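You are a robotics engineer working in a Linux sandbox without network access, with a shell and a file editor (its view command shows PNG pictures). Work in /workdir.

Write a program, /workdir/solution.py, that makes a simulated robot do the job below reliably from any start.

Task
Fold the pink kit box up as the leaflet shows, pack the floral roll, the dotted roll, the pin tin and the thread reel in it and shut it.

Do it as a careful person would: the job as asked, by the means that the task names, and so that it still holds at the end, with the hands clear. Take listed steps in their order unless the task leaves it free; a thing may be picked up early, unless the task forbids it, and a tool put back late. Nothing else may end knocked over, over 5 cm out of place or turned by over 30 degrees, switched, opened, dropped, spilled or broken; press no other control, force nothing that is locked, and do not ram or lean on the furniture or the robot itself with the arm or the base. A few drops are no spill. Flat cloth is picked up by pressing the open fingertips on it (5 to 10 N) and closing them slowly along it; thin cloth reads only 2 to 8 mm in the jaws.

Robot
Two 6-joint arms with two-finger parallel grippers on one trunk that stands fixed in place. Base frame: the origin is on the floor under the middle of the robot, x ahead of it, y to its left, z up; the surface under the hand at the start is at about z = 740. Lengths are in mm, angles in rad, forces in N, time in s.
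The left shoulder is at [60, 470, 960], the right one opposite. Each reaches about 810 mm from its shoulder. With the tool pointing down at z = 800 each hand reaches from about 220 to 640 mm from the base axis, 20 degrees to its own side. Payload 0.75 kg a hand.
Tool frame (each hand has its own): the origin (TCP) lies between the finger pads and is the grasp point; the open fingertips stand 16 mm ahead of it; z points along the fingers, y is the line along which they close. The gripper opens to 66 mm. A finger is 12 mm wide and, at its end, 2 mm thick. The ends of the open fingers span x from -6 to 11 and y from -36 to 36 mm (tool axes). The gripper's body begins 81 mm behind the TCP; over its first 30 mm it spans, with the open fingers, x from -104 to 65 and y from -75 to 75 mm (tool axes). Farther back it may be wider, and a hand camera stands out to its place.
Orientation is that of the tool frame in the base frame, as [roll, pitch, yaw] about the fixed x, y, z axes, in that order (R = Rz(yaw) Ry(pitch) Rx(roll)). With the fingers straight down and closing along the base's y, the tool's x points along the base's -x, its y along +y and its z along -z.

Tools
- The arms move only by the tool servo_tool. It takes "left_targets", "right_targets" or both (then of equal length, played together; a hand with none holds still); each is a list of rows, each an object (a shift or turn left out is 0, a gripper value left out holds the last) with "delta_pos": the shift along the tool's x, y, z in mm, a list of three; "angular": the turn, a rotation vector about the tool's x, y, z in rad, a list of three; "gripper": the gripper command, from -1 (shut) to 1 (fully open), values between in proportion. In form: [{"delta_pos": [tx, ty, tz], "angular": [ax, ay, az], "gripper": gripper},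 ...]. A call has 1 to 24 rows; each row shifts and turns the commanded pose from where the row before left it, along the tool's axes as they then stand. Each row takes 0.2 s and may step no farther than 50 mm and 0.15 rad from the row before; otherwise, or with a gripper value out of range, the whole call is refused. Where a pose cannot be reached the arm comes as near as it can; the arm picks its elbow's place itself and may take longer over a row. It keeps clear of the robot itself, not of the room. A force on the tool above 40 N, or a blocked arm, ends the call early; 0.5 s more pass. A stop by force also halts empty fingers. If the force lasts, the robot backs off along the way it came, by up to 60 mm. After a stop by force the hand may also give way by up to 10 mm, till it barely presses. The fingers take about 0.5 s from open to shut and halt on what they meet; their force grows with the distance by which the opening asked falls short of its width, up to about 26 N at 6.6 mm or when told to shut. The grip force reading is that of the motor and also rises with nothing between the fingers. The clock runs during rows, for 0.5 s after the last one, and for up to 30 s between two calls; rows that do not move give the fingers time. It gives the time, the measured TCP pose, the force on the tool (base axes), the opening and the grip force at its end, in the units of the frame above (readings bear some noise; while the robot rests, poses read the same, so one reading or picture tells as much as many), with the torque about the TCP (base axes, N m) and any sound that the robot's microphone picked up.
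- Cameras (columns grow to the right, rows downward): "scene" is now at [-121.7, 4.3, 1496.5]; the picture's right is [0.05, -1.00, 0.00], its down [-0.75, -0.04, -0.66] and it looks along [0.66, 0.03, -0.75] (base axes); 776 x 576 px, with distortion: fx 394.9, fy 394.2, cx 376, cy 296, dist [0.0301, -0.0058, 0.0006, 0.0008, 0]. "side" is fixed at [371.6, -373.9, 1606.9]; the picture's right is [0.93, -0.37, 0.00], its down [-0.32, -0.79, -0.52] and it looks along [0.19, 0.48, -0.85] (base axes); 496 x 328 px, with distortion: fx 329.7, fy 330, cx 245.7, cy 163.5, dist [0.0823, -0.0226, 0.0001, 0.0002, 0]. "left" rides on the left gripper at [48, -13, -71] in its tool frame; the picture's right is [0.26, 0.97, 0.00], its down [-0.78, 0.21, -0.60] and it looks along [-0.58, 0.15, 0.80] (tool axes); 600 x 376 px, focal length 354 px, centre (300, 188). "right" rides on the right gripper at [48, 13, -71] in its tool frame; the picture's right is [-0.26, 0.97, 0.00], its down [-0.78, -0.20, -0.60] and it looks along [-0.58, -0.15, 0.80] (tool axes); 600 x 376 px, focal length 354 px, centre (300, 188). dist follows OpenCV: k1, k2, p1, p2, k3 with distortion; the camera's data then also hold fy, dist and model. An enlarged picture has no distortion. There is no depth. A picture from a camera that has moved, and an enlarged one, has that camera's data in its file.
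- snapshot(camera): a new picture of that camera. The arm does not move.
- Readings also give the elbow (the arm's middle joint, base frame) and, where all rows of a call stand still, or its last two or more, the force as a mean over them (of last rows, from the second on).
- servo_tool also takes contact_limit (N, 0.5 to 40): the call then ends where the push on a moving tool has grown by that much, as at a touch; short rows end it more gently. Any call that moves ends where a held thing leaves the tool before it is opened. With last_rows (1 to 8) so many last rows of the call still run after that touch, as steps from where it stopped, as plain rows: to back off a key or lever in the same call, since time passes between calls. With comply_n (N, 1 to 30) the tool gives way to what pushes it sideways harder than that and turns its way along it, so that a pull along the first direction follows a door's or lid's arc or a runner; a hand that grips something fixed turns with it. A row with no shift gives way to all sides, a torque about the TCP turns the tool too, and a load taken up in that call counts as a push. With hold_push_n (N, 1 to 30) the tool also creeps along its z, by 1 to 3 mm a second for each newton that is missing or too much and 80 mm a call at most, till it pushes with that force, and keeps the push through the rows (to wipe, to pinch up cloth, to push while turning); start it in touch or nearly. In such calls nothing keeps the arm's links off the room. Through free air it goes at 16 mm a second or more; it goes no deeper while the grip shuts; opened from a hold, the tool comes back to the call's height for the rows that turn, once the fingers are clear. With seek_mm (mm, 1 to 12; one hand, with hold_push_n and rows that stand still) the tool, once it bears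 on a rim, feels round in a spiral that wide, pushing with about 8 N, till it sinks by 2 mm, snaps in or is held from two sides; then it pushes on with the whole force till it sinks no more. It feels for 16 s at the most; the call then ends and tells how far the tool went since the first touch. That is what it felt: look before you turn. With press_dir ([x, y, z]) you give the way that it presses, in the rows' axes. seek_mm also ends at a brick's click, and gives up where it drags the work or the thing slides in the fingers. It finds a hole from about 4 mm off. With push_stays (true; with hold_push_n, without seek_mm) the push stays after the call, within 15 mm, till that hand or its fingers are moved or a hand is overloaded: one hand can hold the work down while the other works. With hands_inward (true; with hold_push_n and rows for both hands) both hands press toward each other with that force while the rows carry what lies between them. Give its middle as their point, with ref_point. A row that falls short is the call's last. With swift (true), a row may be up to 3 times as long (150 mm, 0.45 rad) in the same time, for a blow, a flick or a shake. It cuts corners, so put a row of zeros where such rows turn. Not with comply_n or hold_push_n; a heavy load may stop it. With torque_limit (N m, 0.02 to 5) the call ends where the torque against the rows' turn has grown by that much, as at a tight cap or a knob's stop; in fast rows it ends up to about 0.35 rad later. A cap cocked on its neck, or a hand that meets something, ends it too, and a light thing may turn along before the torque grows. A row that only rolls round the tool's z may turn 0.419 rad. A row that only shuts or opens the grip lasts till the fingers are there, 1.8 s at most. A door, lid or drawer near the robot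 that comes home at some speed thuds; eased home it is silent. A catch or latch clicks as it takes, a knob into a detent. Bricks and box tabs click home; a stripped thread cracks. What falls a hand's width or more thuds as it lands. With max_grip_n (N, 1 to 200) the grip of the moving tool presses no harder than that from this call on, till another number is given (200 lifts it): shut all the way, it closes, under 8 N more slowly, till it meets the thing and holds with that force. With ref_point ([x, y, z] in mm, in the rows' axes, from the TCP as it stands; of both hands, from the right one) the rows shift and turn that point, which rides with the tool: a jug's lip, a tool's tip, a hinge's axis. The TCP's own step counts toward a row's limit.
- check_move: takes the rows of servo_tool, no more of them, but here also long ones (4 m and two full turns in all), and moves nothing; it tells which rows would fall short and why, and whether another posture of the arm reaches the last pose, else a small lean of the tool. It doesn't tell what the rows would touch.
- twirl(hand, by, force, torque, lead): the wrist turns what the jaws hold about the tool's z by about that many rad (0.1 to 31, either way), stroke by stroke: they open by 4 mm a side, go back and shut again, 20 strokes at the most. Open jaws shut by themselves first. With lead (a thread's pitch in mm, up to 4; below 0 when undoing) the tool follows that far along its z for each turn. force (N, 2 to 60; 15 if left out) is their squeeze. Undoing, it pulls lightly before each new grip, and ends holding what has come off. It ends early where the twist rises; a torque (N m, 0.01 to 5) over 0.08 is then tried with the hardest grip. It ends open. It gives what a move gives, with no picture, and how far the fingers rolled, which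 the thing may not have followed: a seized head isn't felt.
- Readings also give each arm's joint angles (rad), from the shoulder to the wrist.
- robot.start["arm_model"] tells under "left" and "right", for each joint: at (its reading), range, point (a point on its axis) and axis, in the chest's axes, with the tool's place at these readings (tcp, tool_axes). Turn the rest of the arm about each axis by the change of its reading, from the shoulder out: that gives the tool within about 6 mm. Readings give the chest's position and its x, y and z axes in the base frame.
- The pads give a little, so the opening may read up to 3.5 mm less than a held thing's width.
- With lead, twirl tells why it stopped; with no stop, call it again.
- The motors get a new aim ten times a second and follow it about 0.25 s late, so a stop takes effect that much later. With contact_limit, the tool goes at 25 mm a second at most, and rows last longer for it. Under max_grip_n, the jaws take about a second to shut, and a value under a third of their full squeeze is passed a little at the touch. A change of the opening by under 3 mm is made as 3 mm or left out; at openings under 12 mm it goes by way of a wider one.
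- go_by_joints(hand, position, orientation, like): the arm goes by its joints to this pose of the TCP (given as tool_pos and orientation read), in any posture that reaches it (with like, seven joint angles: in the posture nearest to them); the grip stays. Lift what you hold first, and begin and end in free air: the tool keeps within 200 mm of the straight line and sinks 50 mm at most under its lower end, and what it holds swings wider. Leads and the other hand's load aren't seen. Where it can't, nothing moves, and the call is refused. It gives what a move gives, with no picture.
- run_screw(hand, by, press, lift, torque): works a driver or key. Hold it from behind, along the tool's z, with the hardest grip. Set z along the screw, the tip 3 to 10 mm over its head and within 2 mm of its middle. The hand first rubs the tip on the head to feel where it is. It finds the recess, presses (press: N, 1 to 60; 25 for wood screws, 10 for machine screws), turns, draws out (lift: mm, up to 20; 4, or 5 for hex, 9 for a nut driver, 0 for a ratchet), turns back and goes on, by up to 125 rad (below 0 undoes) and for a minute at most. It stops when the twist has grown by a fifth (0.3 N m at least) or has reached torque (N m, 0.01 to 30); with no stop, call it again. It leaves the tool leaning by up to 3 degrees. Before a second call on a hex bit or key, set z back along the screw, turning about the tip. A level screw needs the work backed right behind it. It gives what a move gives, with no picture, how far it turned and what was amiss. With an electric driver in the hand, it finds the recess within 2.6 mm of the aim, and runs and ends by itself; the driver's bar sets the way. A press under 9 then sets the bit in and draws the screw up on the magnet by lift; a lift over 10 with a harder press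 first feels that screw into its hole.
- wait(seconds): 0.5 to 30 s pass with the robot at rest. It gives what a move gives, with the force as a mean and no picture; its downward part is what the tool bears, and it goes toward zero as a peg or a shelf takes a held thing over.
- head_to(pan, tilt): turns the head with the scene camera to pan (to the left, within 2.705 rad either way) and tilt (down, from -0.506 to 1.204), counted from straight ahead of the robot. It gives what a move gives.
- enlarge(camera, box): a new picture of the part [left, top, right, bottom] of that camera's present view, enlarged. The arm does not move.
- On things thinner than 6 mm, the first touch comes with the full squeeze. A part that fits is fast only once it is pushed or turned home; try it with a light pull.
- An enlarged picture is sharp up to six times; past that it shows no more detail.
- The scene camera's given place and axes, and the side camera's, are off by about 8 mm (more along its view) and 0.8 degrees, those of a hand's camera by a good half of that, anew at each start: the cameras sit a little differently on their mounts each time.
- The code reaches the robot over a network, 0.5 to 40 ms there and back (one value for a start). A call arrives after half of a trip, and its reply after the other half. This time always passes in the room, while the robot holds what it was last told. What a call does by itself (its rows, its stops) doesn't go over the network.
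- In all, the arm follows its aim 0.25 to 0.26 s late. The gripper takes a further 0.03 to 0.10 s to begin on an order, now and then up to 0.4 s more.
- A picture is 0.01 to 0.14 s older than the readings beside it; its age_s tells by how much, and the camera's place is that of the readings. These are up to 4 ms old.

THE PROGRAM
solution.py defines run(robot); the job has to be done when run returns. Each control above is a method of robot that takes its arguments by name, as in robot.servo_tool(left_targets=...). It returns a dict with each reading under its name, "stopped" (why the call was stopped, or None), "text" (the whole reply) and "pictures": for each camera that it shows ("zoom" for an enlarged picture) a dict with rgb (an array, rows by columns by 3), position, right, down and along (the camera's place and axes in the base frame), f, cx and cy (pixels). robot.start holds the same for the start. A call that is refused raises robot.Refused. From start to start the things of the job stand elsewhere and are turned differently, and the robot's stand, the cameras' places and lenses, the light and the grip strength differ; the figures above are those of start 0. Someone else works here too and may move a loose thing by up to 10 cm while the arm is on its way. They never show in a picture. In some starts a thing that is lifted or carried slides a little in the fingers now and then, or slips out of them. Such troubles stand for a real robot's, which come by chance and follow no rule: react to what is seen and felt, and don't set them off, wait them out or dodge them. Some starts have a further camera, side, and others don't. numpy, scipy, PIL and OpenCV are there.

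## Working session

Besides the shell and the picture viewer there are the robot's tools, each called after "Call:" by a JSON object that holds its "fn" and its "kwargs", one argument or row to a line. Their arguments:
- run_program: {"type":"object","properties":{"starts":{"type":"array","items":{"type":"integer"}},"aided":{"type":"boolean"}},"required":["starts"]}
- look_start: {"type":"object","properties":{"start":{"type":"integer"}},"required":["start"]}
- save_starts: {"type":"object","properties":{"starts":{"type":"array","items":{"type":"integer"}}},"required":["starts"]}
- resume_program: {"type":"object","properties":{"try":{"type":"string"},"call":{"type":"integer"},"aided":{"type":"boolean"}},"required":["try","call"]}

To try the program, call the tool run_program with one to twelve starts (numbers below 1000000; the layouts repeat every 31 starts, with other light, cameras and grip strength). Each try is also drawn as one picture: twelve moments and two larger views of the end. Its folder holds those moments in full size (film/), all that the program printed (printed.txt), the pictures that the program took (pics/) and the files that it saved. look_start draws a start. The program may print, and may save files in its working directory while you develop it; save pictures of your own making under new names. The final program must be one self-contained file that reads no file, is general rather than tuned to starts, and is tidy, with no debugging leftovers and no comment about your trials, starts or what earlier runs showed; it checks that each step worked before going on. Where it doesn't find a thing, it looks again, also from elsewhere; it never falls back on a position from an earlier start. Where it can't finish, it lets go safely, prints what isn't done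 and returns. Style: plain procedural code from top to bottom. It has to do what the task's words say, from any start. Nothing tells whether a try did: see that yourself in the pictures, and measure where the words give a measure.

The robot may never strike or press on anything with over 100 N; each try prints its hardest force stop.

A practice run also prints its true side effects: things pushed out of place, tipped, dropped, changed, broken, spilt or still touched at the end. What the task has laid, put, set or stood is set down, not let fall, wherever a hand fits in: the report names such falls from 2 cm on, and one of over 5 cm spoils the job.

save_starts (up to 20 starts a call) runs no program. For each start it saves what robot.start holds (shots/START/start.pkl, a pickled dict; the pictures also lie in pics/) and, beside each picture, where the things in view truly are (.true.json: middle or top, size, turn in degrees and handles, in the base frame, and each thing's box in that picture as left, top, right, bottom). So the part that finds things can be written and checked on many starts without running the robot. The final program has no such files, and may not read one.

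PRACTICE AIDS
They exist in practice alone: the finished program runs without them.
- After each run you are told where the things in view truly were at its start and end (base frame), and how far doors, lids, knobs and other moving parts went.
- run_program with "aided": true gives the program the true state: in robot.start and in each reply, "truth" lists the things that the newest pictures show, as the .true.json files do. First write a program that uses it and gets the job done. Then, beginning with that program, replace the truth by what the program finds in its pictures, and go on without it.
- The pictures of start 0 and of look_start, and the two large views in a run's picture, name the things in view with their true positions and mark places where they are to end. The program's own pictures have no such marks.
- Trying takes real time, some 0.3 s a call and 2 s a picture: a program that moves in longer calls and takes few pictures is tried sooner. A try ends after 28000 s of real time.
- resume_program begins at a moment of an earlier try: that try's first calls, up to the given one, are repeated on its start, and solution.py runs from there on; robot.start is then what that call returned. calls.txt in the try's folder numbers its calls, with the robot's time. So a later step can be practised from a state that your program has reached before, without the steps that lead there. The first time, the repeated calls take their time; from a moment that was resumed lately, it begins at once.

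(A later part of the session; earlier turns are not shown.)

```bash
cd /workdir; cat src/b_box.py; cat src/c_see.py
```

```text
# ---------------------------------------------------------------- the box

CARD = 3.
SIDES = ('left side', 'right side')


def mirrored(half):
    return half + [(-u, v) for u, v in half[::-1]]


def box_panels():
    """Each panel's parent, a point of its crease, its outward direction and its outline, all on the flat blank."""
    panels = {
        'base': (None, (0, 0), (0, 0), mirrored([(101.5, -76.5), (101.5, 76.5)])),
        'front wall': ('base', (0, -76.5), (0, -1), mirrored([(103, -76.5), (103, -121.5)])),
        'wall top': ('front wall', (0, -121.5), (0, -1), mirrored([(99.5, -121.5), (99.3, -128.4)])),
        'inner wall': ('wall top', (0, -128.4), (0, -1),
                       mirrored([(99.3, -128.4), (97, -172.3), (75, -172.3), (73, -175), (40, -175), (38, -172.3)])),
        'back wall': ('base', (0, 76.5), (0, 1), mirrored([(102.3, 76.5), (102.3, 121.4)])),
        'lid': ('back wall', (0, 121.4), (0, 1), mirrored([(98.7, 121.4), (98.7, 264.7)])),
        'lid flap': ('lid', (0, 264.7), (0, 1), mirrored([(92.4, 264.7), (81, 301.5)]))}
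    halves = {
        'side': ('base', (101.5, 0), (1, 0), [(101.5, -74.6), (147.2, -74.6), (147.2, 74.6), (101.5, 74.6)]),
        'front ear': ('side', (125, -73.2), (0, -1), [(105.7, -73.2), (105.7, -132.5), (135.7, -132.5), (145.6, -112.5), (145.6, -73.2)]),
        'back ear': ('side', (125, 73.2), (0, 1), [(105.7, 73.2), (105.7, 126), (135.7, 126), (145.6, 106.5), (145.6, 73.2)]),
        'lid wing': ('lid', (97.3, 207), (1, 0), [(97.3, 130), (105, 131), (120, 144.5), (135, 169), (135, 245), (97.3, 259)])}
    for half, s in (('left ', -1), ('right ', 1)):
        for name, (parent, pivot, out, outline) in halves.items():
            flipped = [(s * u, v) for u, v in [pivot, out] + outline]
            panels[half + name] = (half + parent if parent == 'side' else parent, flipped[0], flipped[1], flipped[2:])
    return panels


PANELS = box_panels()
NAMES = list(PANELS)


def lineage(name):
    """A panel and those that it hangs on."""
    return [name] + lineage(PANELS[name][0]) if name else []


CARRIES = np.array([[name in lineage(child) for child in NAMES] for name in NAMES])


def placed(name, angles=None, box=None):
    """Rotation and shift that take a panel from the flat blank (z = 0 in the card's middle) to where it is."""
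    parent, pivot, out, _ = PANELS[name]
    if parent is None:
        box = S.box if box is None else box
        return rz(box[2]), np.array([box[0], box[1], TABLE + CARD / 2])
    R, t = placed(parent, angles, box)
    turn, pivot = rotv(rad((angles or {}).get(name, S.ang[name])) * np.array([out[1], -out[0], 0.])), np.r_[pivot, 0.]
    return R @ turn, t + R @ (pivot - turn @ pivot)


def outlines(angles=None, box=None):
    """The corners of each panel, where they are."""
    frames = [placed(name, angles, box) for name in NAMES]
    return [t + np.array(PANELS[name][3]) @ R[:, :2].T for name, (R, t) in zip(NAMES, frames)]


def along(u, v, z=0.):
    """A direction given in the box's axes."""
    return rz(S.box[2]) @ [u, v, z]


def spot(u, v, z=0.):
    """A point given in the box's axes, z above the table."""
    return np.r_[S.box[:2], TABLE] + along(u, v, z)


def blank_map():
    """Which panel lies where on the flat blank, counted from 1, at four cells to the mm."""
    cells = np.zeros((2000, 1280), 'uint8')
    slots = [[(s * 38, -67.5), (s * 75, -67.5), (s * 75, -72), (s * 38, -72)] for s in (1, -1)]
    for k, outline in list(enumerate((x[3] for x in PANELS.values()), 1)) + [(0, slot) for slot in slots]:
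        cv2.fillPoly(cells, [np.round((np.array(outline) + [160, 185]) * 4).astype('i4')], k)
    return cells


BLANK = blank_map()


def panel_at(points):
    cell = np.clip((points + [160, 185]) * 4 + .5, 0, [1279, 1999]).astype(int)
    return BLANK[cell[..., 1], cell[..., 0]]


def rim_points():
    """Points round both faces of all panels: their panel, place and outward direction, and whether the card is cut there."""
    rows = []
    for k, (_, _, _, outline) in enumerate(PANELS.values()):
        outline = np.array(outline, float)
        turning = np.sign(cv2.contourArea(outline.astype('f4'), True))
        for a, b in zip(outline, np.roll(outline, -1, 0)):
            length = norm(b - a)
            u, v = (b - a) / length
            for s in np.linspace(2.5, length - 2.5, int(length / 4.5)):
                rows += [[k, a[0] + s * u, a[1] + s * v, z, turning * v, -turning * u, 0] for z in (CARD / 2, -CARD / 2)]
    rows = np.array(rows)
    return SimpleNamespace(panel=rows[:, 0].astype(int), place=rows[:, 1:4], out=rows[:, 4:],
                           cut=panel_at(rows[:, 1:3] + 1.5 * rows[:, 4:6]) == 0)


RIM = rim_points()


def rim_now(frames):
    """Where the rim points are, their outward directions, and the normals of their faces."""
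    R, t = np.array([x[0] for x in frames])[RIM.panel], np.array([x[1] for x in frames])[RIM.panel]
    return t + np.einsum('nij,nj->ni', R, RIM.place), np.einsum('nij,nj->ni', R, RIM.out), R[:, :, 2] * np.sign(RIM.place[:, 2:])


def cast(eye, rays, frames):
    """For each ray, the panel that it meets first (-1 for none), and whether that is pink there and not a cut edge."""
    depth, panel, pink = np.full(len(rays), np.inf), np.full(len(rays), -1), np.zeros(len(rays), bool)
    for k, (R, t) in enumerate(frames):
        e, d = (eye - t) @ R, rays @ R
        s = (np.copysign(CARD / 2, e[2]) * np.array([[1], [0], [-1]]) - e[2]) / (d[:, 2] + 1e-9)
        cells = panel_at(e[:2] + s[..., None] * d[:, :2])
        first = np.where((cells == k + 1) & (s > 0), s, np.inf).min(0)
        nearer = first < depth
        depth[nearer], panel[nearer], pink[nearer] = first[nearer], k, cells[0, nearer] > 0
    return panel, pink


# ---------------------------------------------------------------- pictures

def axes_of(picture):
    u, _, v = np.linalg.svd(np.stack([picture['right'], picture['down'], picture['along']], 1))
    return u @ v


def view_of(picture, camera):
    """A picture with its colours measured against the table's grey, and the arms as they stood."""
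    rgb = cv2.GaussianBlur(picture['rgb'].astype('f4'), (0, 0), .8) + 4
    red, blue = np.log(rgb[..., 0] / rgb[..., 1]), np.log(rgb[..., 2] / rgb[..., 1])
    grey = (abs(red - .02) < .15) & (abs(blue + .15) < .2) & (rgb[..., 1] > 65)
    tint = (np.median(red[grey]), np.median(blue[grey])) if grey.mean() > .03 else (.01, -.15)
    red, blue = red - tint[0], blue - tint[1]
    return SimpleNamespace(
        camera=camera, q=joints(camera) if camera in HANDS else None, p=np.array(picture['position'], float), R=axes_of(picture),
        focal=np.array([picture['f'], picture.get('fy') or picture['f']]), centre=np.array([picture['cx'], picture['cy']]),
        size=np.array(red.shape[::-1]), red=red, blue=blue, light=rgb.max(2), flush=rgb[..., 0] - np.exp(tint[0]) * rgb[..., 1],
        pink=np.clip((red - .12) / .16, 0, 1).astype('f4') * (red < .85) * (blue > -.24),
        arms=np.vstack([balls(h, joints(h) + offset(h), opening(h), h == camera) for h in HANDS]))


def eye(view, cal=None):
    """Where a picture was really taken from."""
    x = (S.cal if cal is None else cal)[FIRST[view.camera]:]
    if view.camera == 'scene':
        return view.p + view.R @ x[:3], view.R @ rotv(x[3:6])
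    (p, R), (seat, axes) = fk(view.camera, view.q + x[:6]), S.seat[view.camera]
    return p + R @ (seat + axes @ x[6:9]), R @ axes @ rotv(x[9:12])


def project(view, points, at=None):
    p, R = at or eye(view)
    seen = (points - p) @ R
    return seen[..., :2] / np.maximum(seen[..., 2:], 1) * view.focal + view.centre


def rays_of(view, pixels, at=None):
    return np.c_[(pixels - view.centre) / view.focal, np.ones(len(pixels))] @ (at or eye(view))[1].T


def sample(image, pixels):
    return ndi.map_coordinates(image, [pixels[..., 1], pixels[..., 0]], order=1, mode='nearest')


def in_frame(view, pixels):
    return ((pixels > 5) & (pixels < view.size - 6)).all(-1)


def hidden(p, points, arms):
    """Which points the arms or their plate hide from an eye at p."""
    length = norm(points - p)
    ahead = (points - p) / length[:, None] @ (arms[:, :3] - p).T
    covered = (ahead > 0) & (ahead < length[:, None]) & (norm(arms[:, :3] - p) ** 2 - ahead ** 2 < (arms[:, 3] + 2) ** 2)
    share = (p[2] - PLATE_Z) / (p[2] - points[:, 2])
    return covered.any(1) | (share > 0) & (p[0] + share * (points[:, 0] - p[0]) < PLATE_X + 8)


def hand_view(h):
    return view_of(call('snapshot', camera=h)['pictures'][h], h)


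def scene_view(points, margin=25):
    """An enlarged picture of the scene camera that takes in the points."""
    pixels, spare = project(S.scene, points), margin * S.scene.focal[0] / 850
    low, high = np.maximum(pixels.min(0) - spare, 0), np.minimum(pixels.max(0) + spare, S.scene.size - 1)
    return view_of(call('enlarge', camera='scene', box=[int(x) for x in (*low, *high)])['pictures']['zoom'], 'scene')


GRID = np.stack(np.meshgrid(np.arange(0, 1000, 3.), np.arange(-750, 950, 3.), [TABLE], indexing='ij'), -1)[:, :, 0]


def overview():
    return scene_view(np.array([[x, y, TABLE] for x in (220, 880) for y in (-570, 740)]), 0)


def from_above(view, *images):
    """Where on the table's grid a picture shows something, and images of it laid on that grid."""
    pixels = project(view, GRID)
    shown = in_frame(view, pixels)
    shown[shown] = ~hidden(eye(view)[0], GRID[shown], view.arms)
    return [shown] + [sample(image, pixels) for image in images]


def largest(mask):
    labels, count = ndi.label(mask)
    return labels == 1 + np.argmax(np.bincount(labels.ravel())[1:]) if count else mask


def find_room(view):
    """The table's near and right edges, and the foot of the leaflet."""
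    shown, red, blue, pink = from_above(view, view.red, view.blue, view.pink)
    x, y = GRID[..., 0], GRID[..., 1]
    grey = shown & (abs(red) < .12) & (abs(blue) < .12)
    table = ndi.binary_fill_holes(largest(ndi.binary_opening(grey | shown & (pink > .5) & (x < 680), iterations=2)))
    if table.sum() < 30000:
        raise Unfinished('the table could not be seen')
    S.near = np.median(np.where(table, x, 1e4).min(0)[abs(y[0] - 100) < 300])
    S.right = np.percentile(np.where(table, y, 1e4).min(1)[abs(x[:, 0] - 480) < 130], 25)
    warm = ndi.binary_opening(shown & (red - blue > .15) & (x < 895) & (abs(y - S.right - 590) < 550), iterations=2)
    paper = ndi.binary_propagation(warm & (x > 885), mask=warm)
    if paper.sum() > 300:
        foot = paper & (x < x[paper].min() + 80)
        S.leaflet = x[paper].min() - 5, y[foot].min() - 15, y[foot].max() + 15


# ---------------------------------------------------------------- measuring the box

def locate_box(view, yaws):
    """Search the whole table for the box's outline, as it is folded now."""
    shown, pink = from_above(view, view.pink)
    evidence = np.pad(np.where(shown, 2 * pink - 1, 0).astype('f4'), 110)
    p, best = eye(view)[0], (-np.inf, None)
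    for yaw in yaws:
        shape = np.zeros((221, 221), 'f4')
        for corners in outlines(box=np.r_[S.box[:2], yaw]):
            flat = p[:2] + (corners[:, :2] - p[:2]) * (p[2] - TABLE) / (p[2] - corners[:, 2:])
            cv2.fillPoly(shape, [np.round((flat - S.box[:2]) / 3 + 110)[:, ::-1].astype('i4')], 1)
        match = cv2.matchTemplate(evidence, 2 * shape - .5 * ndi.grey_dilation(shape, 9), cv2.TM_CCORR)
        best = max(best, (match.max(), (*GRID.reshape(-1, 3)[match.argmax(), :2], yaw)))
    S.box = np.array(best[1])


def match_rim(view, at, frames, reach, usable):
    """Rim points at which pink should end in a picture; for those where it does within reach, the pixel and its normal."""
    points, out, face = rim_now(frames)
    pixels = project(view, points, at)
    tangent = project(view, points + np.cross(face, out), at) - pixels
    normal = tangent[:, ::-1] * [1, -1] / (norm(tangent)[:, None] + 1e-9)
    normal *= np.sign(np.sum(normal * (project(view, points + out, at) - pixels), 1))[:, None]
    due = np.flatnonzero(usable & in_frame(view, pixels) & (np.sum((at[0] - points) * face, 1) > .1 * norm(at[0] - points)))
    due = due[~hidden(at[0], points[due], view.arms)]
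    apart = max(1.5, round(reach / 6))
    panel, inner = cast(at[0], rays_of(view, pixels[due] - apart * normal[due], at), frames)
    outer = cast(at[0], rays_of(view, pixels[due] + (apart + .5) * normal[due], at), frames)[1]
    due = due[(panel == RIM.panel[due]) & inner & ~outer]
    steps = np.arange(-reach - 1, reach + 1.1, .5)
    across = lambda shift: pixels[due, None] + normal[due, None] * (steps + shift)[:, None]
    flush = cv2.GaussianBlur(view.flush, (0, 0), apart / 2) if apart > 2 else view.flush
    before = sample(flush, across(-apart))
    drop = before - sample(flush, across(apart))
    edge = (drop > np.maximum(5, .4 * before)) & (sample(view.pink, across(-apart - 1)) > .5) & in_frame(view, across(0))
    edge = edge[:, 1:-1] & (drop[:, 1:-1] >= np.maximum(drop[:, :-2], drop[:, 2:]))
    shift = steps[1:-1][np.argmin(np.where(edge, abs(steps[1:-1]), np.inf), 1)]
    found = edge.any(1)
    return len(due), due[found], (pixels[due] + normal[due] * shift[:, None])[found], normal[due[found]]


def rim_misfit(view, at, frames, index, pixels, normal):
    """How far rim points lie off their edges in a picture, and how that changes with the camera, the box and its creases."""
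    points = rim_now(frames)[0][index]
    arm = points - at[0]
    seen = arm @ at[1]
    pull = normal * view.focal / seen[:, 2:]
    pull = np.c_[pull, -np.sum(pull * seen[:, :2], 1) / seen[:, 2]] @ at[1].T
    creases = []
    for (R, t), (_, pivot, out, _), carried in zip(frames, PANELS.values(), CARRIES):
        swing = np.cross(R @ [out[1], -out[0], 0], points - t - R[:, :2] @ pivot)
        creases.append(rad(1) * carried[RIM.panel[index]] * np.sum(pull * swing, 1))
    by_box = np.c_[pull[:, :2], np.cross(points - frames[0][1], pull)[:, 2], np.transpose(creases)]
    return np.sum((project(view, points, at) - pixels) * normal, 1), np.c_[-pull, np.cross(pull, arm)], by_box


def camera_slopes(view):
    """How a camera's place and turn change with the calibration."""
    p, R = eye(view)
    nudged = [eye(view, S.cal + nudge) for nudge in np.diag(DOUBT / 1000)]
    return np.array([np.r_[p1 - p, logv(R1 @ R.T)] for p1, R1 in nudged]).T / (DOUBT / 1000)


def adopt(x):
    S.cal, S.box, S.ang = x[:30].copy(), x[30:33].copy(), dict(zip(NAMES, x[33:]))


def fit_box(views, reaches, unsure=()):
    """Fit the calibration, the box's place and its creases to the edges in some pictures.

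    Gives for each picture the share of due edges that agree, and what is then known of the calibration."""
    start = np.r_[S.cal, S.box, [S.ang[name] for name in NAMES], np.zeros(6 * len(views))]
    slack = [6 if name in S.bent else .2 for name in NAMES]
    wobble = [([.3] * 3 + [.0004] * 3 if view.camera == 'scene' else [.5] * 3 + [.0015] * 3) for view in views]
    prior = block_diag(S.knowledge, np.diag(np.r_[30, 30, .2, slack, np.ravel(wobble)] ** -2.))
    usable = ~CARRIES[[NAMES.index(name) for name in unsure]].any(0)[RIM.panel]
    x, own = start.copy(), [slice(33 + len(NAMES) + 6 * k, 39 + len(NAMES) + 6 * k) for k in range(len(views))]
    for reach in reaches:
        slopes, matches = [camera_slopes(view) for view in views], {}
        for _ in range(4):
            frames, weights, pull, shares = [placed(name) for name in NAMES], prior.copy(), prior @ (x - start), []
            for k, view in enumerate(views):
                p, R = eye(view)
                at = p + x[own[k]][:3], rotv(x[own[k]][3:]) @ R
                if k not in matches:
                    matches[k] = match_rim(view, at, frames, reach, usable)
                due, index, pixels, normal = matches[k]
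                misfit, by_camera, by_box = rim_misfit(view, at, frames, index, pixels, normal)
                J = np.zeros((len(index), len(x)))
                J[:, :30], J[:, 30:own[0].start], J[:, own[k]] = by_camera @ slopes[k], by_box, by_camera
                scale = max(1, reach / 4)
                weight = np.where(RIM.cut[index], .3, .08) / (scale ** 2 + misfit ** 2)
                weights += J.T @ (J * weight[:, None])
                pull += J.T @ (weight * misfit)
                shares.append(np.sum(abs(misfit) < 1.8) / max(due, 25))
            x -= np.linalg.solve(weights, pull)
            adopt(x)
    return shares, np.linalg.inv(np.linalg.inv(weights)[:30, :30])


def search_crease(views, name, low, high):
    """The angle of a crease, out of a range, at which the box looks most like the pictures."""
    angles = np.arange(low, high + 1, 2.)
    moving = CARRIES[NAMES.index(name)][RIM.panel]
    swept = np.vstack([rim_now([placed(x, {name: a}) for x in NAMES])[0][moving] for a in angles[::4]])
    chance = np.random.default_rng(0)
    points = chance.choice(swept, 3000) + chance.normal(0, 3, (3000, 3))
    score = np.zeros(len(angles))
    for view in views:
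        p, pixels = eye(view)[0], project(view, points)
        pixels = pixels[in_frame(view, pixels) & ~hidden(p, points, view.arms)]
        evidence, rays = 2 * sample(view.pink, pixels) - 1, rays_of(view, pixels)
        score += [evidence @ cast(p, rays, [placed(x, {name: a}) for x in NAMES])[1] for a in angles]
    return angles[np.argmax(score - .05 * abs(angles - S.ang[name]))]


def read_box(views, moved, reaches):
    """Update what is known of the box from pictures, of which the first must agree well; others may be left out."""
    before = np.r_[S.cal, S.box, [S.ang[name] for name in NAMES]]
    if moved:
        fit_box(views[:1], (20, 10, 4), moved)
        S.cal = before[:30].copy()
        for name in list(moved) * min(2, len(moved)):
            S.ang[name] = search_crease(views, name, *moved[name])
    shares, knowledge = fit_box(views, reaches)
    debug('   shares', np.round(shares, 2) * 100)  #D
    if min(shares) > .45:
        S.knowledge = knowledge
        return True
    adopt(before)
    worst = int(np.argmin(shares))
    return worst > 0 and read_box(views[:worst] + views[worst + 1:], moved, reaches)


def look(moved=None, hands=(), reaches=(12, 6, 3)):
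    """Measure the box anew. moved gives the creases that may have changed much, each with its range."""
    moved = moved or {}
    S.bent |= set(moved)
    for failures in range(3):
        corners = [x for name in moved for a in moved[name] for x in outlines({name: a})] + outlines()
        views = [scene_view(np.vstack(corners))] + [hand_view(h) for h in hands]
        record(views, moved, reaches)  #D
        if read_box(views, moved, reaches):
            compare(moved)  #D
            return views
        debug('LOOK FAILED', failures)  #D
        if failures:
            back_off()
            park()
        locate_box(overview(), S.box[2] + rad(np.arange(-48, 49, 4)))
        moved = {**{name: (max(0, S.ang[name] - 40), S.ang[name] + 40) for name in NAMES if name in S.bent and failures}, **moved}
    raise Unfinished('the box could not be made out')


# ---------------------------------------------------------------- calibration

def fit_fingers(h, views):
    """Tie a hand's camera to its fingertips, whose outline is what stays dark in all its pictures."""
    light = np.max([view.light for view in views], 0)
    level = (np.median(light[:200, 150:450]) + np.median(light[300:, np.r_[:60, -60:0]])) / 2
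    dark = ndi.binary_fill_holes(largest(np.pad(light < level, ((0, 1), (1, 1)), constant_values=True)))[:-1, 1:-1]
    distance = ndi.distance_transform_edt(~dark) - ndi.distance_transform_edt(dark) + np.where(dark, .5, -.5)
    back, across = np.linspace(2, 20, 6)[:, None], np.linspace(.15, .85, 5)[:, None]
    finger = np.vstack([[7.3, 35.55, 16] + back * [.25, .29, -1], [-2.35, 33, 16] + across * [9.65, 0, 0],
                        [-2.35, 33, 16] + back * [-.26, .05, -1]])
    outline, (seat, axes), i = np.vstack([finger, finger * [1, -1, 1]]), S.seat[h], FIRST[h] + 6
    root = np.linalg.cholesky(S.knowledge).T
    def misfit(y):
        x = S.cal + y * DOUBT
        pixels = project(views[0], outline, (seat + axes @ x[i:i + 3], axes @ rotv(x[i + 3:i + 6])))
        return np.r_[sample(distance, pixels) / 1.5, root @ (y * DOUBT)]
    best = least_squares(misfit, np.zeros(30), loss='soft_l1', f_scale=2)
    debug('   fingers', h, np.abs(best.fun[:len(outline)]).mean())  #D
    if np.abs(best.fun[:len(outline)]).mean() < 1:
        J = best.jac[:len(outline)] / DOUBT
        S.cal, S.knowledge = S.cal + best.x * DOUBT, S.knowledge + J.T @ J


def viewpoints(h, target, count):
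    """Poses from which a hand's camera has a good look at a point: turned as differently as can be, in the order of their roll."""
    (seat, axes), chance, found = S.seat[h], np.random.default_rng(count), []
    for _ in range(2500):
        R, distance = down(chance.uniform(-180, 180), chance.uniform(0, 45), chance.uniform(0, 360)), chance.uniform(190, 480)
        sight = R @ (axes[:, 2] - .17 * axes[:, 1])
        p = target + np.r_[chance.uniform(-40, 40, 2), 0] - sight * distance - R @ seat
        if p[2] > TABLE + 105 and sight[2] < -.45 and strain(h, [(p, R)]) < 2.3:
            found.append((distance - 250 * sight[2] ** 2, p, R, ik(h, p, R)[3:]))
    found, chosen = [x for x in sorted(found, key=lambda x: x[0])[:70] if gap(h, [x[1:3]]) > 60], []
    while found and len(chosen) < count:
        chosen.append(max(found, key=lambda x: min([norm((x[3] - y[3]) * [1.5, 1.5, 1]) for y in chosen] or [0])))
    return [x[1:3] for x in sorted(chosen, key=lambda x: x[3][2])]


def calibrate(h, count, first=False):
    """Look at the box from several sides, to learn how an arm and the cameras really stand."""
    views, target = [], spot(0, 50)
    if first:
        target = min((spot(0, v) for v in (-60, 50, 170)), key=lambda at: abs(norm(at - shoulder(h)) - 480))
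    for goal in viewpoints(h, target, count):
        if attempt(travel, h, goal, 110, 66, 2):
            views += look(hands=[h], reaches=(64, 32, 16, 8, 3) if first and len(views) < 3 else (20, 8, 3))[1:]
    if first and len(views) > 2:
        fit_fingers(h, views)
    park(h)


def survey():
    """Find the table, the leaflet and the flat blank, and calibrate on the blank."""
    call('head_to', pan=0., tilt=.95)
    play({h: route(h, (np.array([290., 520. * SIGN[h], 960.]), down(0)), 180, 66) for h in HANDS})
    S.scene = view_of(call('snapshot', camera='scene')['pictures']['scene'], 'scene')
    view = overview()
    keep('overview', view)  #D
    find_room(view)
    locate_box(view, rad(np.arange(-180, 180, 4)))
    look(reaches=(24, 12, 6, 3))
    calibrate('left', 6, True)
    calibrate('right', 4, True)
    find_room(view)
    debug('room', S.near, S.right, S.leaflet)  #D
```

```bash
cd /workdir; cat src/d_things.py src/e_fold.py
```

```text
# ---------------------------------------------------------------- the things

# Width, length, height, and the place in the box. A thing's place is its x, y and the azimuth of its length.
THINGS = {'floral roll': (36, 100, 28, (57, 4)), 'dotted roll': (36, 100, 28, (-57, 4)),
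          'pin tin': (40, 58, 20, (0, -15)), 'thread reel': (32, 32, 34, (0, 42))}
LEANS = range(0, 46, 5)


def solid(name, place, levels=(.15, .85), scale=1.):
    """Points round a thing, at some shares of its height."""
    width, length, height, _ = THINGS[name]
    ring = np.array([heading(az)[:2] for az in range(0, 360, 15)])
    ring = np.sign(ring) * abs(ring) ** (1 if width == length else .35) * [length / 2, width / 2] * scale
    ring = ring @ rz(rad(place[2]))[:2, :2].T + place[:2]
    return np.vstack([np.c_[ring, np.full(len(ring), TABLE + height * level)] for level in levels])


def thing_colours(name, view):
    """The pixels with the colour that only this thing has, and those that may belong to it besides."""
    red, blue = view.red, view.blue
    if name == 'thread reel':
        return red > .85, (red > .24) & (abs(blue + .46) < .14)
    own = {'floral roll': (blue - red > .3) & (blue > .15), 'dotted roll': (blue < -.64) & (red < .42),
           'pin tin': (red < -.22) & (blue < .05)}[name]
    return own & (view.light > 30), own & (view.light > 30)


def find_in(view, name):
    """A thing's place from a picture, or None."""
    width, length, height, _ = THINGS[name]
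    p, level, found = eye(view)[0], TABLE + height / 2, []
    flatten = lambda rays: p[:2] + rays[:, :2] * (level - p[2]) / np.minimum(rays[:, 2:], -1e-3)
    for mask in thing_colours(name, view):
        points = flatten(rays_of(view, np.argwhere(ndi.binary_opening(mask))[:, ::-1]))
        found.append(points[(points[:, 0] > S.near - 60) & (points[:, 0] < 720) & (abs(points[:, 1] - S.right - 590) < 590)])
    own = found[0][::len(found[0]) // 400 + 1]
    if len(own) < 25:
        return None
    middle = own[np.argmax((norm(own[:, None] - own) < length / 2).sum(1))]
    for _ in range(4):
        middle = own[norm(own - middle) < length / 2 + 20].mean(0)
    points = np.vstack(found)
    points = points[norm(points - middle) < length / 2 + (30 if width == length else 16)]
    ways = np.array([heading(az)[:2] for az in range(0, 360, 15)]).T
    extent = np.percentile(points @ ways, 99.8, axis=0)
    misfit = lambda place: (flatten(solid(name, place) - p) @ ways).max(0) - extent - 1
    best = min((least_squares(misfit, np.r_[middle, az], loss='soft_l1', f_scale=2) for az in (0, 45, 90, 135)), key=lambda x: x.cost)
    debug('   found', name, best.x, 'misfit %.1f' % abs(best.fun).mean(), true_thing(name, best.x))  #D
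    return best.x if abs(best.fun).mean() < 4 + length / 25 else None


def find_things(names):
    """Find things with the scene camera; look for those that it misses with the hands' cameras."""
    view = overview()
    keep('things', view)  #D
    places = {name: find_in(view, name) for name in names}
    missing = lambda: [name for name in names if places[name] is None]
    if missing():
        park()
        view = overview()
        places.update({name: find_in(view, name) for name in missing()})
    lookouts = [('right', S.things[name][:2]) for name in missing() if name in S.things]
    for h, (x, y) in lookouts + [('left', S.box[:2]), ('right', (300, -150)), ('right', (480, -200)), ('left', (300, 200))]:
        for goal in viewpoints(h, np.array([x, y, TABLE]), 2) if missing() else []:
            if missing() and attempt(travel, h, goal, 110, 66, 2):
                view = hand_view(h)
                places.update({name: find_in(view, name) for name in missing()})
        park(h) if missing() or aimed(h)[0][2] > TABLE + 100 and view.camera == h else None
    if missing():
        raise Unfinished('the %s could not be found' % missing()[0])
    S.things.update(places)


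def grasp(place, az, lean, rise=0.):
    """The jaws across a thing that lies along the azimuth az; the fingers lean to point that way."""
    return touch(np.r_[place[:2], TABLE + 11 + rise], down(az, lean, az))


def drawn_back(goal, distance=55):
    return goal[0] - distance * goal[1][:, 2], goal[1]


def obstacles(name):
    """Points on the tops of the other things and on the standing parts of the box."""
    rim = rim_now([placed(x) for x in NAMES])[0]
    tops = [solid(x, S.things[x], [.95], scale) for x in S.things if x != name for scale in (1, .65, .3)]
    return np.vstack(tops + [rim[rim[:, 2] > TABLE + 8]])


def intrusion(goal, width, points):
    """How deep points reach into the hand, or into 3 mm round it."""
    x, y, z = ((points - goal[0]) @ goal[1] - TIP).T
    y, back = abs(y), -z
    finger = np.min([5 + .34 * back - abs(x), y - width / 2 + 3, width / 2 + 2.5 + .42 * back - y, back], 0)
    rail, camera = np.min([back - 88, 18 - abs(x), 76 - y], 0), np.min([back - 87 + np.minimum(x, 0) * .3, 62 - x, x + 105, 24 - y], 0)
    return max(0, np.max([finger, rail, camera]) + 3)


def picks(h, name, place, points, leans=LEANS):
    """The best way to take a thing for each lean: cost and azimuth."""
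    width, length = THINGS[name][:2]
    ways = {}
    for lean in leans:
        for az in (range(0, 360, 30) if width == length else (place[2], place[2] + 180)):
            goal = grasp(place, az, lean)
            cost = strain(h, [goal, drawn_back(goal), raised(goal, 60)]) + lean / 25
            if cost < IMPOSSIBLE:
                cost += min(6, intrusion(goal, width + 20, points) / 2) + 4 * (intrusion(goal, 150, points) > 8)
                ways[lean] = min(ways.get(lean, (np.inf, 0)), (min(cost, IMPOSSIBLE - 1), az))
    return ways


def in_the_way(name, place):
    """Whether a thing lies where the box and the hands need the table."""
    u, v, _ = (solid(name, place, [0]) - [S.station[0], S.station[1], 0]).T
    return bool(np.any((v > -188) | (abs(u) < 50) & (v > -250)))


def plan_aside(name):
    """The best move of a thing to a free place out of the way, or failing that, to one that the right hand can reach."""
    place, points, plans = S.things[name], obstacles(name), []
    others = np.vstack([solid(x, S.things[x], [0], scale) for x in S.things if x != name for scale in (1, .5)])
    spots = []
    for goal in np.mgrid[270:600:20, -420:60:20, 0:91:90].reshape(3, -1).T.astype(float):
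        ring = solid(name, goal, [0])
        if ring[:, 0].min() < S.near + 12 or ring[:, 1].min() < S.right + 15 or ring[:, 0].max() > S.leaflet[0] - 40:
            continue
        room = norm(ring[::2, None] - others).min()
        on_box = panel_at(((solid(name, goal, [0], 1.3) - spot(0, 0)) @ rz(S.box[2]))[:, :2]).any()
        if room > 14 and not on_box:
            cost = max(0, 35 - room) / 8 + norm(goal[:2] - place[:2]) / 200 + (goal[2] == 0) + max(0, goal[0] - 500) / 100
            spots.append((cost + 8 * in_the_way(name, goal), goal))
    spots.sort(key=lambda x: x[0])
    for h in ('right', 'left'):
        for lean, (cost, az) in sorted(picks(h, name, place, points).items(), key=lambda x: x[1])[:3]:
            for extra, goal in spots if h == 'left' else [x for x in spots if not in_the_way(name, x[1])]:
                goal = goal * [1, 1, -SIGN[h]]
                put = grasp(goal, goal[2], lean)
                awkward = strain(h, [put, raised(put, 60)])
                if awkward < IMPOSSIBLE and strain('right', [grasp(goal, abs(goal[2]), 30)]) < IMPOSSIBLE:
                    plans.append((cost + extra + awkward + intrusion(put, 50, points) + 2 * (h == 'left'), h, az, lean, goal, 0))
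                    break
        if plans:
            break
    return min(plans, key=lambda x: x[0], default=None)


def plan_into_box(name):
    """The best move of a thing straight to its place in the box."""
    goal, points, plans = np.r_[spot(*THINGS[name][3])[:2], deg(S.box[2]) + 90], obstacles(name), []
    for lean, (cost, az) in picks('right', name, S.things[name], points, range(10, 41, 5)).items():
        put = grasp(goal, goal[2], lean, CARD)
        awkward = strain('right', [put, raised(put, 70)])
        if awkward < IMPOSSIBLE:
            plans.append((cost + awkward + intrusion(put, THINGS[name][0] + 8, points) / 2, 'right', az, lean, goal, CARD))
    return min(plans, key=lambda x: x[0], default=None)


def take(h, name, az, lean):
    """Check from close by that a thing is still where it was seen, and grip it."""
    place, width = S.things[name], THINGS[name][0]
    goal, body = grasp(place, az, lean), solid(name, place)
    lookouts = [(goal[0] + shift, goal[1]) for shift in ([0, 0, 100], [45, 0, 100], [0, -60, 100], [0, 60, 100], [0, -110, 130], [0, 110, 130])]
    covered = lambda x: hidden(eye(S.scene)[0], body, balls(h, ik(h, *x), 60)).mean() + (strain(h, [x]) >= IMPOSSIBLE)
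    travel(h, min(lookouts, key=covered), width=min(64, width + 22))
    now = find_in(scene_view(body, 70), name)
    if now is None:
        now = find_in(hand_view(h), name)
    turn = 0 if now is None or name == 'thread reel' else (now[2] - place[2] + 90) % 180 - 90
    if now is None or norm(now[:2] - place[:2]) > 15 or abs(turn) > 15:
        raise Stopped('the %s has moved' % name)
    goal = grasp(now, az + turn, lean)
    play({h: line(aimed(h), drawn_back(goal)) + line(drawn_back(goal), goal, 16)}, 1)
    if pose(h)[0][2] - goal[0][2] > 9:
        raise Stopped('something is under the fingers')
    trim(h)
    jaws(h, 0, 6, max_grip_n=13)
    debug('   grip %.1f' % opening(h))  #D
    if abs(opening(h) - width + 1) > 6:
        raise Stopped('the %s is not between the fingers' % name)


def shift(name, plan):
    """Take a thing, carry it low, and set it down."""
    _, h, az, lean, goal, floor = plan
    debug('shift', name, h, 'cost %.1f az %.0f lean %d to' % (plan[0], az, lean), goal)  #D
    park(other(h))
    take(h, name, az, lean)
    width, put = opening(h), grasp(goal, goal[2], lean, floor)
    walled = floor or any(panel_at(((np.linspace(aimed(h)[0], put[0], 12) - spot(0, 0)) @ rz(S.box[2]))[:, :2]))
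    S.carrying = True
    for _ in range(3):
        try:
            travel(h, raised(put, 12), put[0][2] - TABLE + (64 if walled else 48), still=1)
            trim(h)
            go(h, put, 5, 1)
            break
        except Stopped:
            if opening(h) < width - 8:
                raise
    S.carrying = False
    S.things[name] = goal
    debug('   let go at %.1f' % opening(h), pose(h)[0] - aimed(h)[0])  #D
    jaws(h, width + 9, 3, max_grip_n=200)
    go(h, raised(put, 75), 15)


def clear_station():
    """Move the things out of the way of the box and the hands."""
    for _ in range(16):
        find_things(list(THINGS))
        names = [name for name in THINGS if in_the_way(name, S.things[name])]
        if not names:
            return park()
        plans = [(plan, name) for name in names for plan in [plan_aside(name)] if plan]
        if not plans:
            break
        plan, name = min(plans, key=lambda x: x[0][0])
        attempt(shift, name, plan)
        park(plan[1])
    raise Unfinished('the things could not be moved out of the way')


def packed(name, tolerance):
    """Whether a thing lies inside the box, about at its place."""
    place = S.things[name]
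    u, v, _ = ((solid(name, place, [0]) - spot(0, 0)) @ rz(S.box[2])).T
    return abs(u).max() < 104 and v.min() > -72 and v.max() < 78 and norm(place[:2] - spot(*THINGS[name][3])[:2]) < tolerance


def pack():
    """Put the things in the box, one by one, and see that each has arrived."""
    look()
    for name in THINGS:
        for tries in range(8):
            find_things([name])
            if packed(name, 15 if tries < 4 else 200):
                break
            plan = plan_into_box(name) or plan_aside(name)
            if plan:
                attempt(shift, name, plan)
                park(plan[1])
                look()
        else:
            raise Unfinished('the %s could not be put in the box' % name)


# ---------------------------------------------------------------- folding with one hand

PRESS = 21.         # N with which the inner fingertip holds the card down
TILT = 44.          # how far the hand tips in one stroke, at most


def inner_tip(side, w, t):
    return TIP - [0, side * (w / 2 + (2.5 if t > 0 else 0)), 0]


def stance(side, foot, az, t, w, press=0., pull=0., width=None):
    """The hand stands on its inner fingertip at foot. The other finger is w further out toward az, raised by the tilt t."""
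    at = foot - heading(az) * (2.5 if t > 0 else 0)
    return touch(at, down(az - 90 * side, t, az), -press * UP - pull * heading(az), width, inner_tip(side, w, t))


def footing(h, side, az, t):
    """Where the inner fingertip stands."""
    p, R = pose(h)
    return p + R @ inner_tip(side, opening(h), t) + heading(az) * (2.5 if t > 0 else 0)


def reach_of(name):
    """From a panel's crease to its outer edge; the wall top counts with the inner wall."""
    _, pivot, out, outline = PANELS[name]
    return 50.8 if name == 'wall top' else np.max((np.array(outline) - pivot) @ out)


def choose_foot(h, name, inside, stances, shunned=()):
    """Where along a crease to stand, so far inside it, and on which finger, for a list of tilts and openings."""
    _, (u, v), (du, dv), _ = PANELS[name]
    az, spread, options = azimuth(along(du, dv)), 25 if 'side' in name or 'flap' in name else 11, []
    for k in range(-2, 3):
        foot = spot(u - du * inside + dv * k * spread, v - dv * inside - du * k * spread, CARD)
        for side in (1, -1):
            poses = [stance(side, foot, az, t, w) for t, w in stances]
            cost = strain(h, poses + [raised(poses[-1], 60)]) + abs(k) / 5 + list(shunned).count(k) / 2
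            options.append((cost + IMPOSSIBLE * (foot[0] < S.near + 5 and S.near > 255), k, side, foot, az))
    return min(options, key=lambda x: x[0])


def stand_on(h, side, foot, az, t, w):
    """Bring the inner fingertip down on the card; gives where it stands."""
    travel(h, stance(side, foot + 62 * UP, az, t, w), 95, w)
    go(h, stance(side, foot + 5 * UP, az, t, w), 16, 1)
    trim(h)
    play({h: [stance(side, foot + 2 * UP, az, t, w), stance(side, foot, az, t, w, 6), stance(side, foot, az, t, w, 11)]}, 1)
    S.trim[h][2] = 0
    height = footing(h, side, az, t)[2]
    if height > foot[2] + 8:
        raise Stopped('the fingertip stands too high')
    return np.r_[foot[:2], height]


def step_off(h, side, foot, az, t):
    """Open the jaws, take the load off and rise to where the hand's camera looks down along the crease."""
    S.trim[h] = np.zeros(3)
    path = [stance(side, foot, az, t, w, PRESS, 0, w) for w in ramp(opening(h), 65.5, 6)]
    path += [stance(side, foot, az, t, 65.5, press) for press in (8, 0)]
    path += [stance(side, foot + z * UP - heading(az) * x, az, t, 65.5) for x, z in ((0, 4), (3, 11), (8, 27), (10, 48))]
    lookouts = [stance(side, foot + 105 * UP - heading(az) * 10, az, tilt, 65.5) for tilt in (8, 20, t)]
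    lookout = min(lookouts, key=lambda x: strain(h, [x]) >= IMPOSSIBLE)
    play({h: path + line(path[-1], lookout, 25)}, 1, max_grip_n=200)


def edge_from_foot(length, d, a, t):
    """A panel's outer edge at the angle a, from the inner fingertip d inside its crease: along the jaws, and up the fingers."""
    a, t = rad(a), rad(t)
    x, z = length * np.cos(a) + 1.5 * np.sin(a) + d, length * np.sin(a) - 1.5 * np.cos(a) - 1.5
    return x * np.cos(t) + z * np.sin(t), z * np.cos(t) - x * np.sin(t)


def stroke(h, name, goal, hold, shunned):
    """Fold a panel further up, to the angle goal at most.

    One fingertip holds the card down inside the crease. The other finger bites on the panel's edge and lifts it as
    the hand tips. A panel that is steep enough is then pushed on by the jaws till it lies against that finger."""
    length, a = reach_of(name), max(0, S.ang[name])
    steep = a > 36 and goal > 112
    top = min(TILT, goal - 93) if steep else TILT
    d = min(58.5 - length * np.cos(rad(a)), 14 if a < 20 else 22)
    w = edge_from_foot(length, d, a, -3)[0]
    wide = min(65.5, w + 6)
    level = -deg(np.arcsin((3.3 if a < 6 else 2) / (wide + 2.5)))
    def lift(d):
        angles, depth = np.arange(0, 135, .5), edge_from_foot(length, d, a, level)[1]
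        way = [(t, angles[np.argmin(abs(edge_from_foot(length, d, angles, t)[1] - depth) + 99 * (angles > t + 75))])
               for t in ramp(level + 2, top, 3.5)]
        return [(t, edge_from_foot(length, d, x, t)[0]) for k, (t, x) in enumerate(way) if k < 6 or x <= goal]
    cost, k, side, foot, az = choose_foot(h, name, d, [(level, wide)] + lift(d)[::-4][::-1], shunned)
    debug('stroke', name, 'from %.0f goal %.0f cost %.1f at %d' % (a, goal, cost, k))  #D
    shunned.append(k)
    if cost >= IMPOSSIBLE:
        raise Stopped('the %s is out of reach' % name)
    foot = stand_on(h, side, foot, az, level, wide)
    at = lambda t, w, width=None, pull=5 if a < 12 else 3: stance(side, foot, az, t, w, PRESS, pull, width)
    play({h: [at(level, wide, pull=0), at(level, wide), at(level, w, w - 5)]}, 4, max_grip_n=7)
    show(h, 'bite %.1f' % w, side, foot, az)  #D
    d += np.clip(opening(h) - w, -4, 3)
    way = lift(d)
    if a < 12:
        w = opening(h)
        play({h: [at(level + 1, w), at(level + 2, w, w - 8)]}, 2, max_grip_n=14)
        play({h: [at(t, w) for t, w in way[:5]]})
        show(h, 'lift', side, foot, az)  #D
        if S.r[h + '_gripper_force'] > 3:
            play({h: [at(t, w, w - 10) for t, w in way[5:]]}, 1, max_grip_n=11)
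    else:
        if steep:
            way += [(top, w) for w in ramp(way[-1][1], edge_from_foot(length, d, top + 84, top)[0], 3)]
        play({h: [at(t, w, max(12, w - 7)) for t, w in way]}, 1, max_grip_n=10)
    show(h, 'top %.1f' % way[-1][1], side, foot, az)  #D
    if hold and (steep or S.r[h + '_gripper_force'] > 3):
        call('wait', seconds=hold)
    peek(name)  #D
    t = deg(np.arcsin(aimed(h)[1][:, 2] @ heading(az)))
    step_off(h, side, np.r_[footing(h, side, az, t)[:2], foot[2]], az, t)


def fold_over(h, name, goal, hold, shunned):
    """Fold a steep panel right over. The inner fingertip stands beyond its reach; the outer one leads it down."""
    length, a = reach_of(name), S.ang[name]
    d = min(length + 5, 61 - length * np.cos(rad(a)))
    def jaw_line(x):
        over = rad(max(x, 120))
        tip = d + 22 * np.cos(over) + 1.5 * np.sin(rad(x)), 22 * np.sin(over) - 1.5 * np.cos(rad(x)) - 2.5
        t = azimuth(tip) * min(1, (x - a) / (120 - a))
        return t, max(edge_from_foot(length, d, x, t)[0] * (x < t + 90), np.hypot(*tip) * (x >= 120))
    way = [jaw_line(x) for x in ramp(a, goal, 6)]
    cost, k, side, foot, az = choose_foot(h, name, d, [(0, 65)] + way[::3], shunned)
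    debug('fold over', name, 'from %.0f goal %.0f cost %.1f at %d' % (a, goal, cost, k))  #D
    shunned.append(k)
    if cost >= IMPOSSIBLE:
        raise Stopped('the %s is out of reach' % name)
    foot = stand_on(h, side, foot, az, 0, 65.5)
    at = lambda t, w, width=None: stance(side, foot, az, t, w, PRESS, 0, width)
    play({h: [at(0, 65.5)] + [at(t, w, w - 2) for t, w in way]}, 2, max_grip_n=200)
    show(h, 'over', side, foot, az)  #D
    call('wait', seconds=hold)
    peek(name)  #D
    play({h: [at(t, w, w) for t, w in way[:np.argmax([t for t, _ in way]) - 1:-2]]})
    step_off(h, side, foot, az, 25)


def raise_panel(name, least, best):
    """Work a side, a wing or the flap up with the left hand till it stays at the angle least or more; best is the aim."""
    shunned = []
    for _ in range(12):
        a = S.ang[name]
        if a >= least:
            return
        goal = best / S.keep
        if 'wing' in name and a >= 47:
            goal = min(goal, 172)
            done = attempt(fold_over, 'left', name, goal, 10, shunned)
        else:
            goal = min(goal, TILT + 93)
            done = attempt(stroke, 'left', name, goal + 14 * ('flap' in name), 10 * (a > 36 and 'flap' not in name), shunned)
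        look({name: (max(0, a - 12), min(130, a + 70))}, ['left'])
        if S.ang[name] > a + 10:
            shunned.clear()
        if done and a > 36 and S.ang[name] > max(a + 10, 62) and 'flap' not in name:
            S.keep = np.clip(S.ang[name] / goal, .5, .85)
    if S.ang[name] < least - 8:
        raise Unfinished('the %s would not stay up' % name)


# ---------------------------------------------------------------- sliding the box

def side_grip(name, v, r, lean, flip, angle=None, box=None):
    """The jaws across a raised side, r from its crease; the fingers lean along the wall."""
    F, t = placed(name, {name: angle or S.ang[name]}, box)
    s = PANELS[name][2][0]
    z, y = F @ [-s * np.cos(rad(lean)), np.sin(rad(lean)), 0], flip * F[:, 2]
    return touch(t + F @ [s * (101.5 + r), v, 0], np.stack([np.cross(y, z), y, z], 1))


def grip_card(h, above, goal):
    """Come down round a standing panel and shut the jaws on it."""
    travel(h, above, width=36)
    go(h, goal, 14, 1)
    trim(h)
    jaws(h, 0, 4, max_grip_n=200)
    debug('   card %.1f' % opening(h), pose(h)[0] - aimed(h)[0])  #D
    if not .7 < opening(h) < 7:
        raise Stopped('no card between the fingers')


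def slides():
    """Ways for the box to its station, as lists of places: straight, or with a turn where there is room, whole or half."""
    start, middle = S.box, lambda yaw: rz(yaw)[:2, :2] @ [0, 63]
    for turn in {wrap(-start[2]), wrap(-start[2]) - 2 * np.pi * np.sign(wrap(-start[2])) * (abs(wrap(start[2])) > 2.4)}:
        goal = np.r_[S.station, start[2] + turn]
        yield 0, [start, goal]
        for at in np.mgrid[320:481:40, 120:401:40].reshape(2, -1).T:
            spin = [np.r_[at - middle(yaw), yaw] for yaw in np.linspace(start[2], goal[2], 7)]
            yield 0, [start] + spin + [goal]
            if abs(turn) > .7:
                yield 1500, [start] + spin[:4]


def slide_is_clear(boxes):
    """Whether the box stays on the table and off the things and the leaflet."""
    things = np.vstack([solid(name, place, [0], 1.25) for name, place in S.things.items()])
    flat, (front, right, left) = np.vstack([x[3] for x in PANELS.values()]), S.leaflet
    hits = []
    for box in boxes:
        x, y = (flat @ rz(box[2])[:2, :2].T + box[:2]).T
        touched = panel_at(((things - [*box[:2], 0]) @ rz(box[2]))[:, :2]).any()
        hits.append(touched or np.any((x > front - 12) & (y > right) & (y < left)) or x.mean() < S.near + 45 or box[0] < S.near + 30)
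    return not any(hits[2:])


def slide_box():
    """Take a raised side by its faces and slide the box toward its station."""
    ways = sorted(((extra + norm(np.diff(way, axis=0) * [1, 1, 60]).sum(), way) for extra, way in slides()), key=lambda x: x[0])
    grips = [(name, v, lean, flip) for name in SIDES if S.ang[name] > 55 for v in (0, 45, -45) for lean in (0, -20) for flip in (1, -1)]
    options = []
    for length, way in ways:
        boxes = through(way, [20, 20, .075])
        if len(options) < 12 and slide_is_clear(boxes):
            poses = lambda name, v, lean, flip: [side_grip(name, v, 24, lean, flip, box=box) for box in boxes[:-1:4] + boxes[-1:]]
            cost, grip = min((strain('left', poses(*grip)) + abs(grip[1]) / 90 - grip[2] / 30, grip) for grip in grips)
            options += [(cost + length / 200, grip, boxes)] * int(cost < IMPOSSIBLE)
    if not options:
        raise Unfinished('there is no way to slide the box to where both hands reach it')
    cost, (name, v, lean, flip), boxes = min(options, key=lambda x: x[0])
    debug('slide cost %.1f' % cost, name, v, lean, flip, len(boxes), boxes[len(boxes) // 2], boxes[-1])  #D
    grip_card('left', side_grip(name, v, 62, lean, flip), side_grip(name, v, 24, lean, flip))
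    try:
        play({'left': [side_grip(name, v, 24, lean, flip, box=box) for box in boxes]}, 2)
    finally:
        S.box = min(boxes, key=lambda box: norm(side_grip(name, v, 24, lean, flip, box=box)[0] - pose('left')[0]))
    S.box = boxes[-1]
    jaws('left', 45)
    play({'left': [side_grip(name, v, r, lean, flip) for r in (35, 55, 85, 120)]}, 1)


def bring_to_station(slack=18):
    """See that the box lies square to the robot where both hands reach it, with the table clear round it."""
    for _ in range(6):
        S.box[2] = wrap(S.box[2])
        if norm(S.box[:2] - S.station) < slack and abs(S.box[2]) < rad(slack / 3):
            return
        clear_station()
        attempt(slide_box)
        look({name: (S.ang[name] - 14, S.ang[name] + 14) for name in SIDES if S.ang[name] > 55}, ['left'])
    raise Unfinished('the box could not be brought to where both hands reach it')


def fold_sides():
    """Raise the side that is easier to reach, slide the box by it, and raise the other."""
    S.station = np.array([np.clip(S.near + 102, 380, 408), 60.])
    def effort(name):
        cost, _, _, foot, _ = choose_foot('left', name, 14, [(-3, 65), (20, 55), (TILT, 50)])
        return cost + abs(norm(foot[:2] - shoulder('left')[:2]) - 380) / 100
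    first, second = sorted(SIDES, key=effort)
    raise_panel(first, 68, 86)
    checkpoint('side1')  #D
    bring_to_station(9)
    checkpoint('station')  #D
    raise_panel(second, 68, 86)
    bring_to_station()
```

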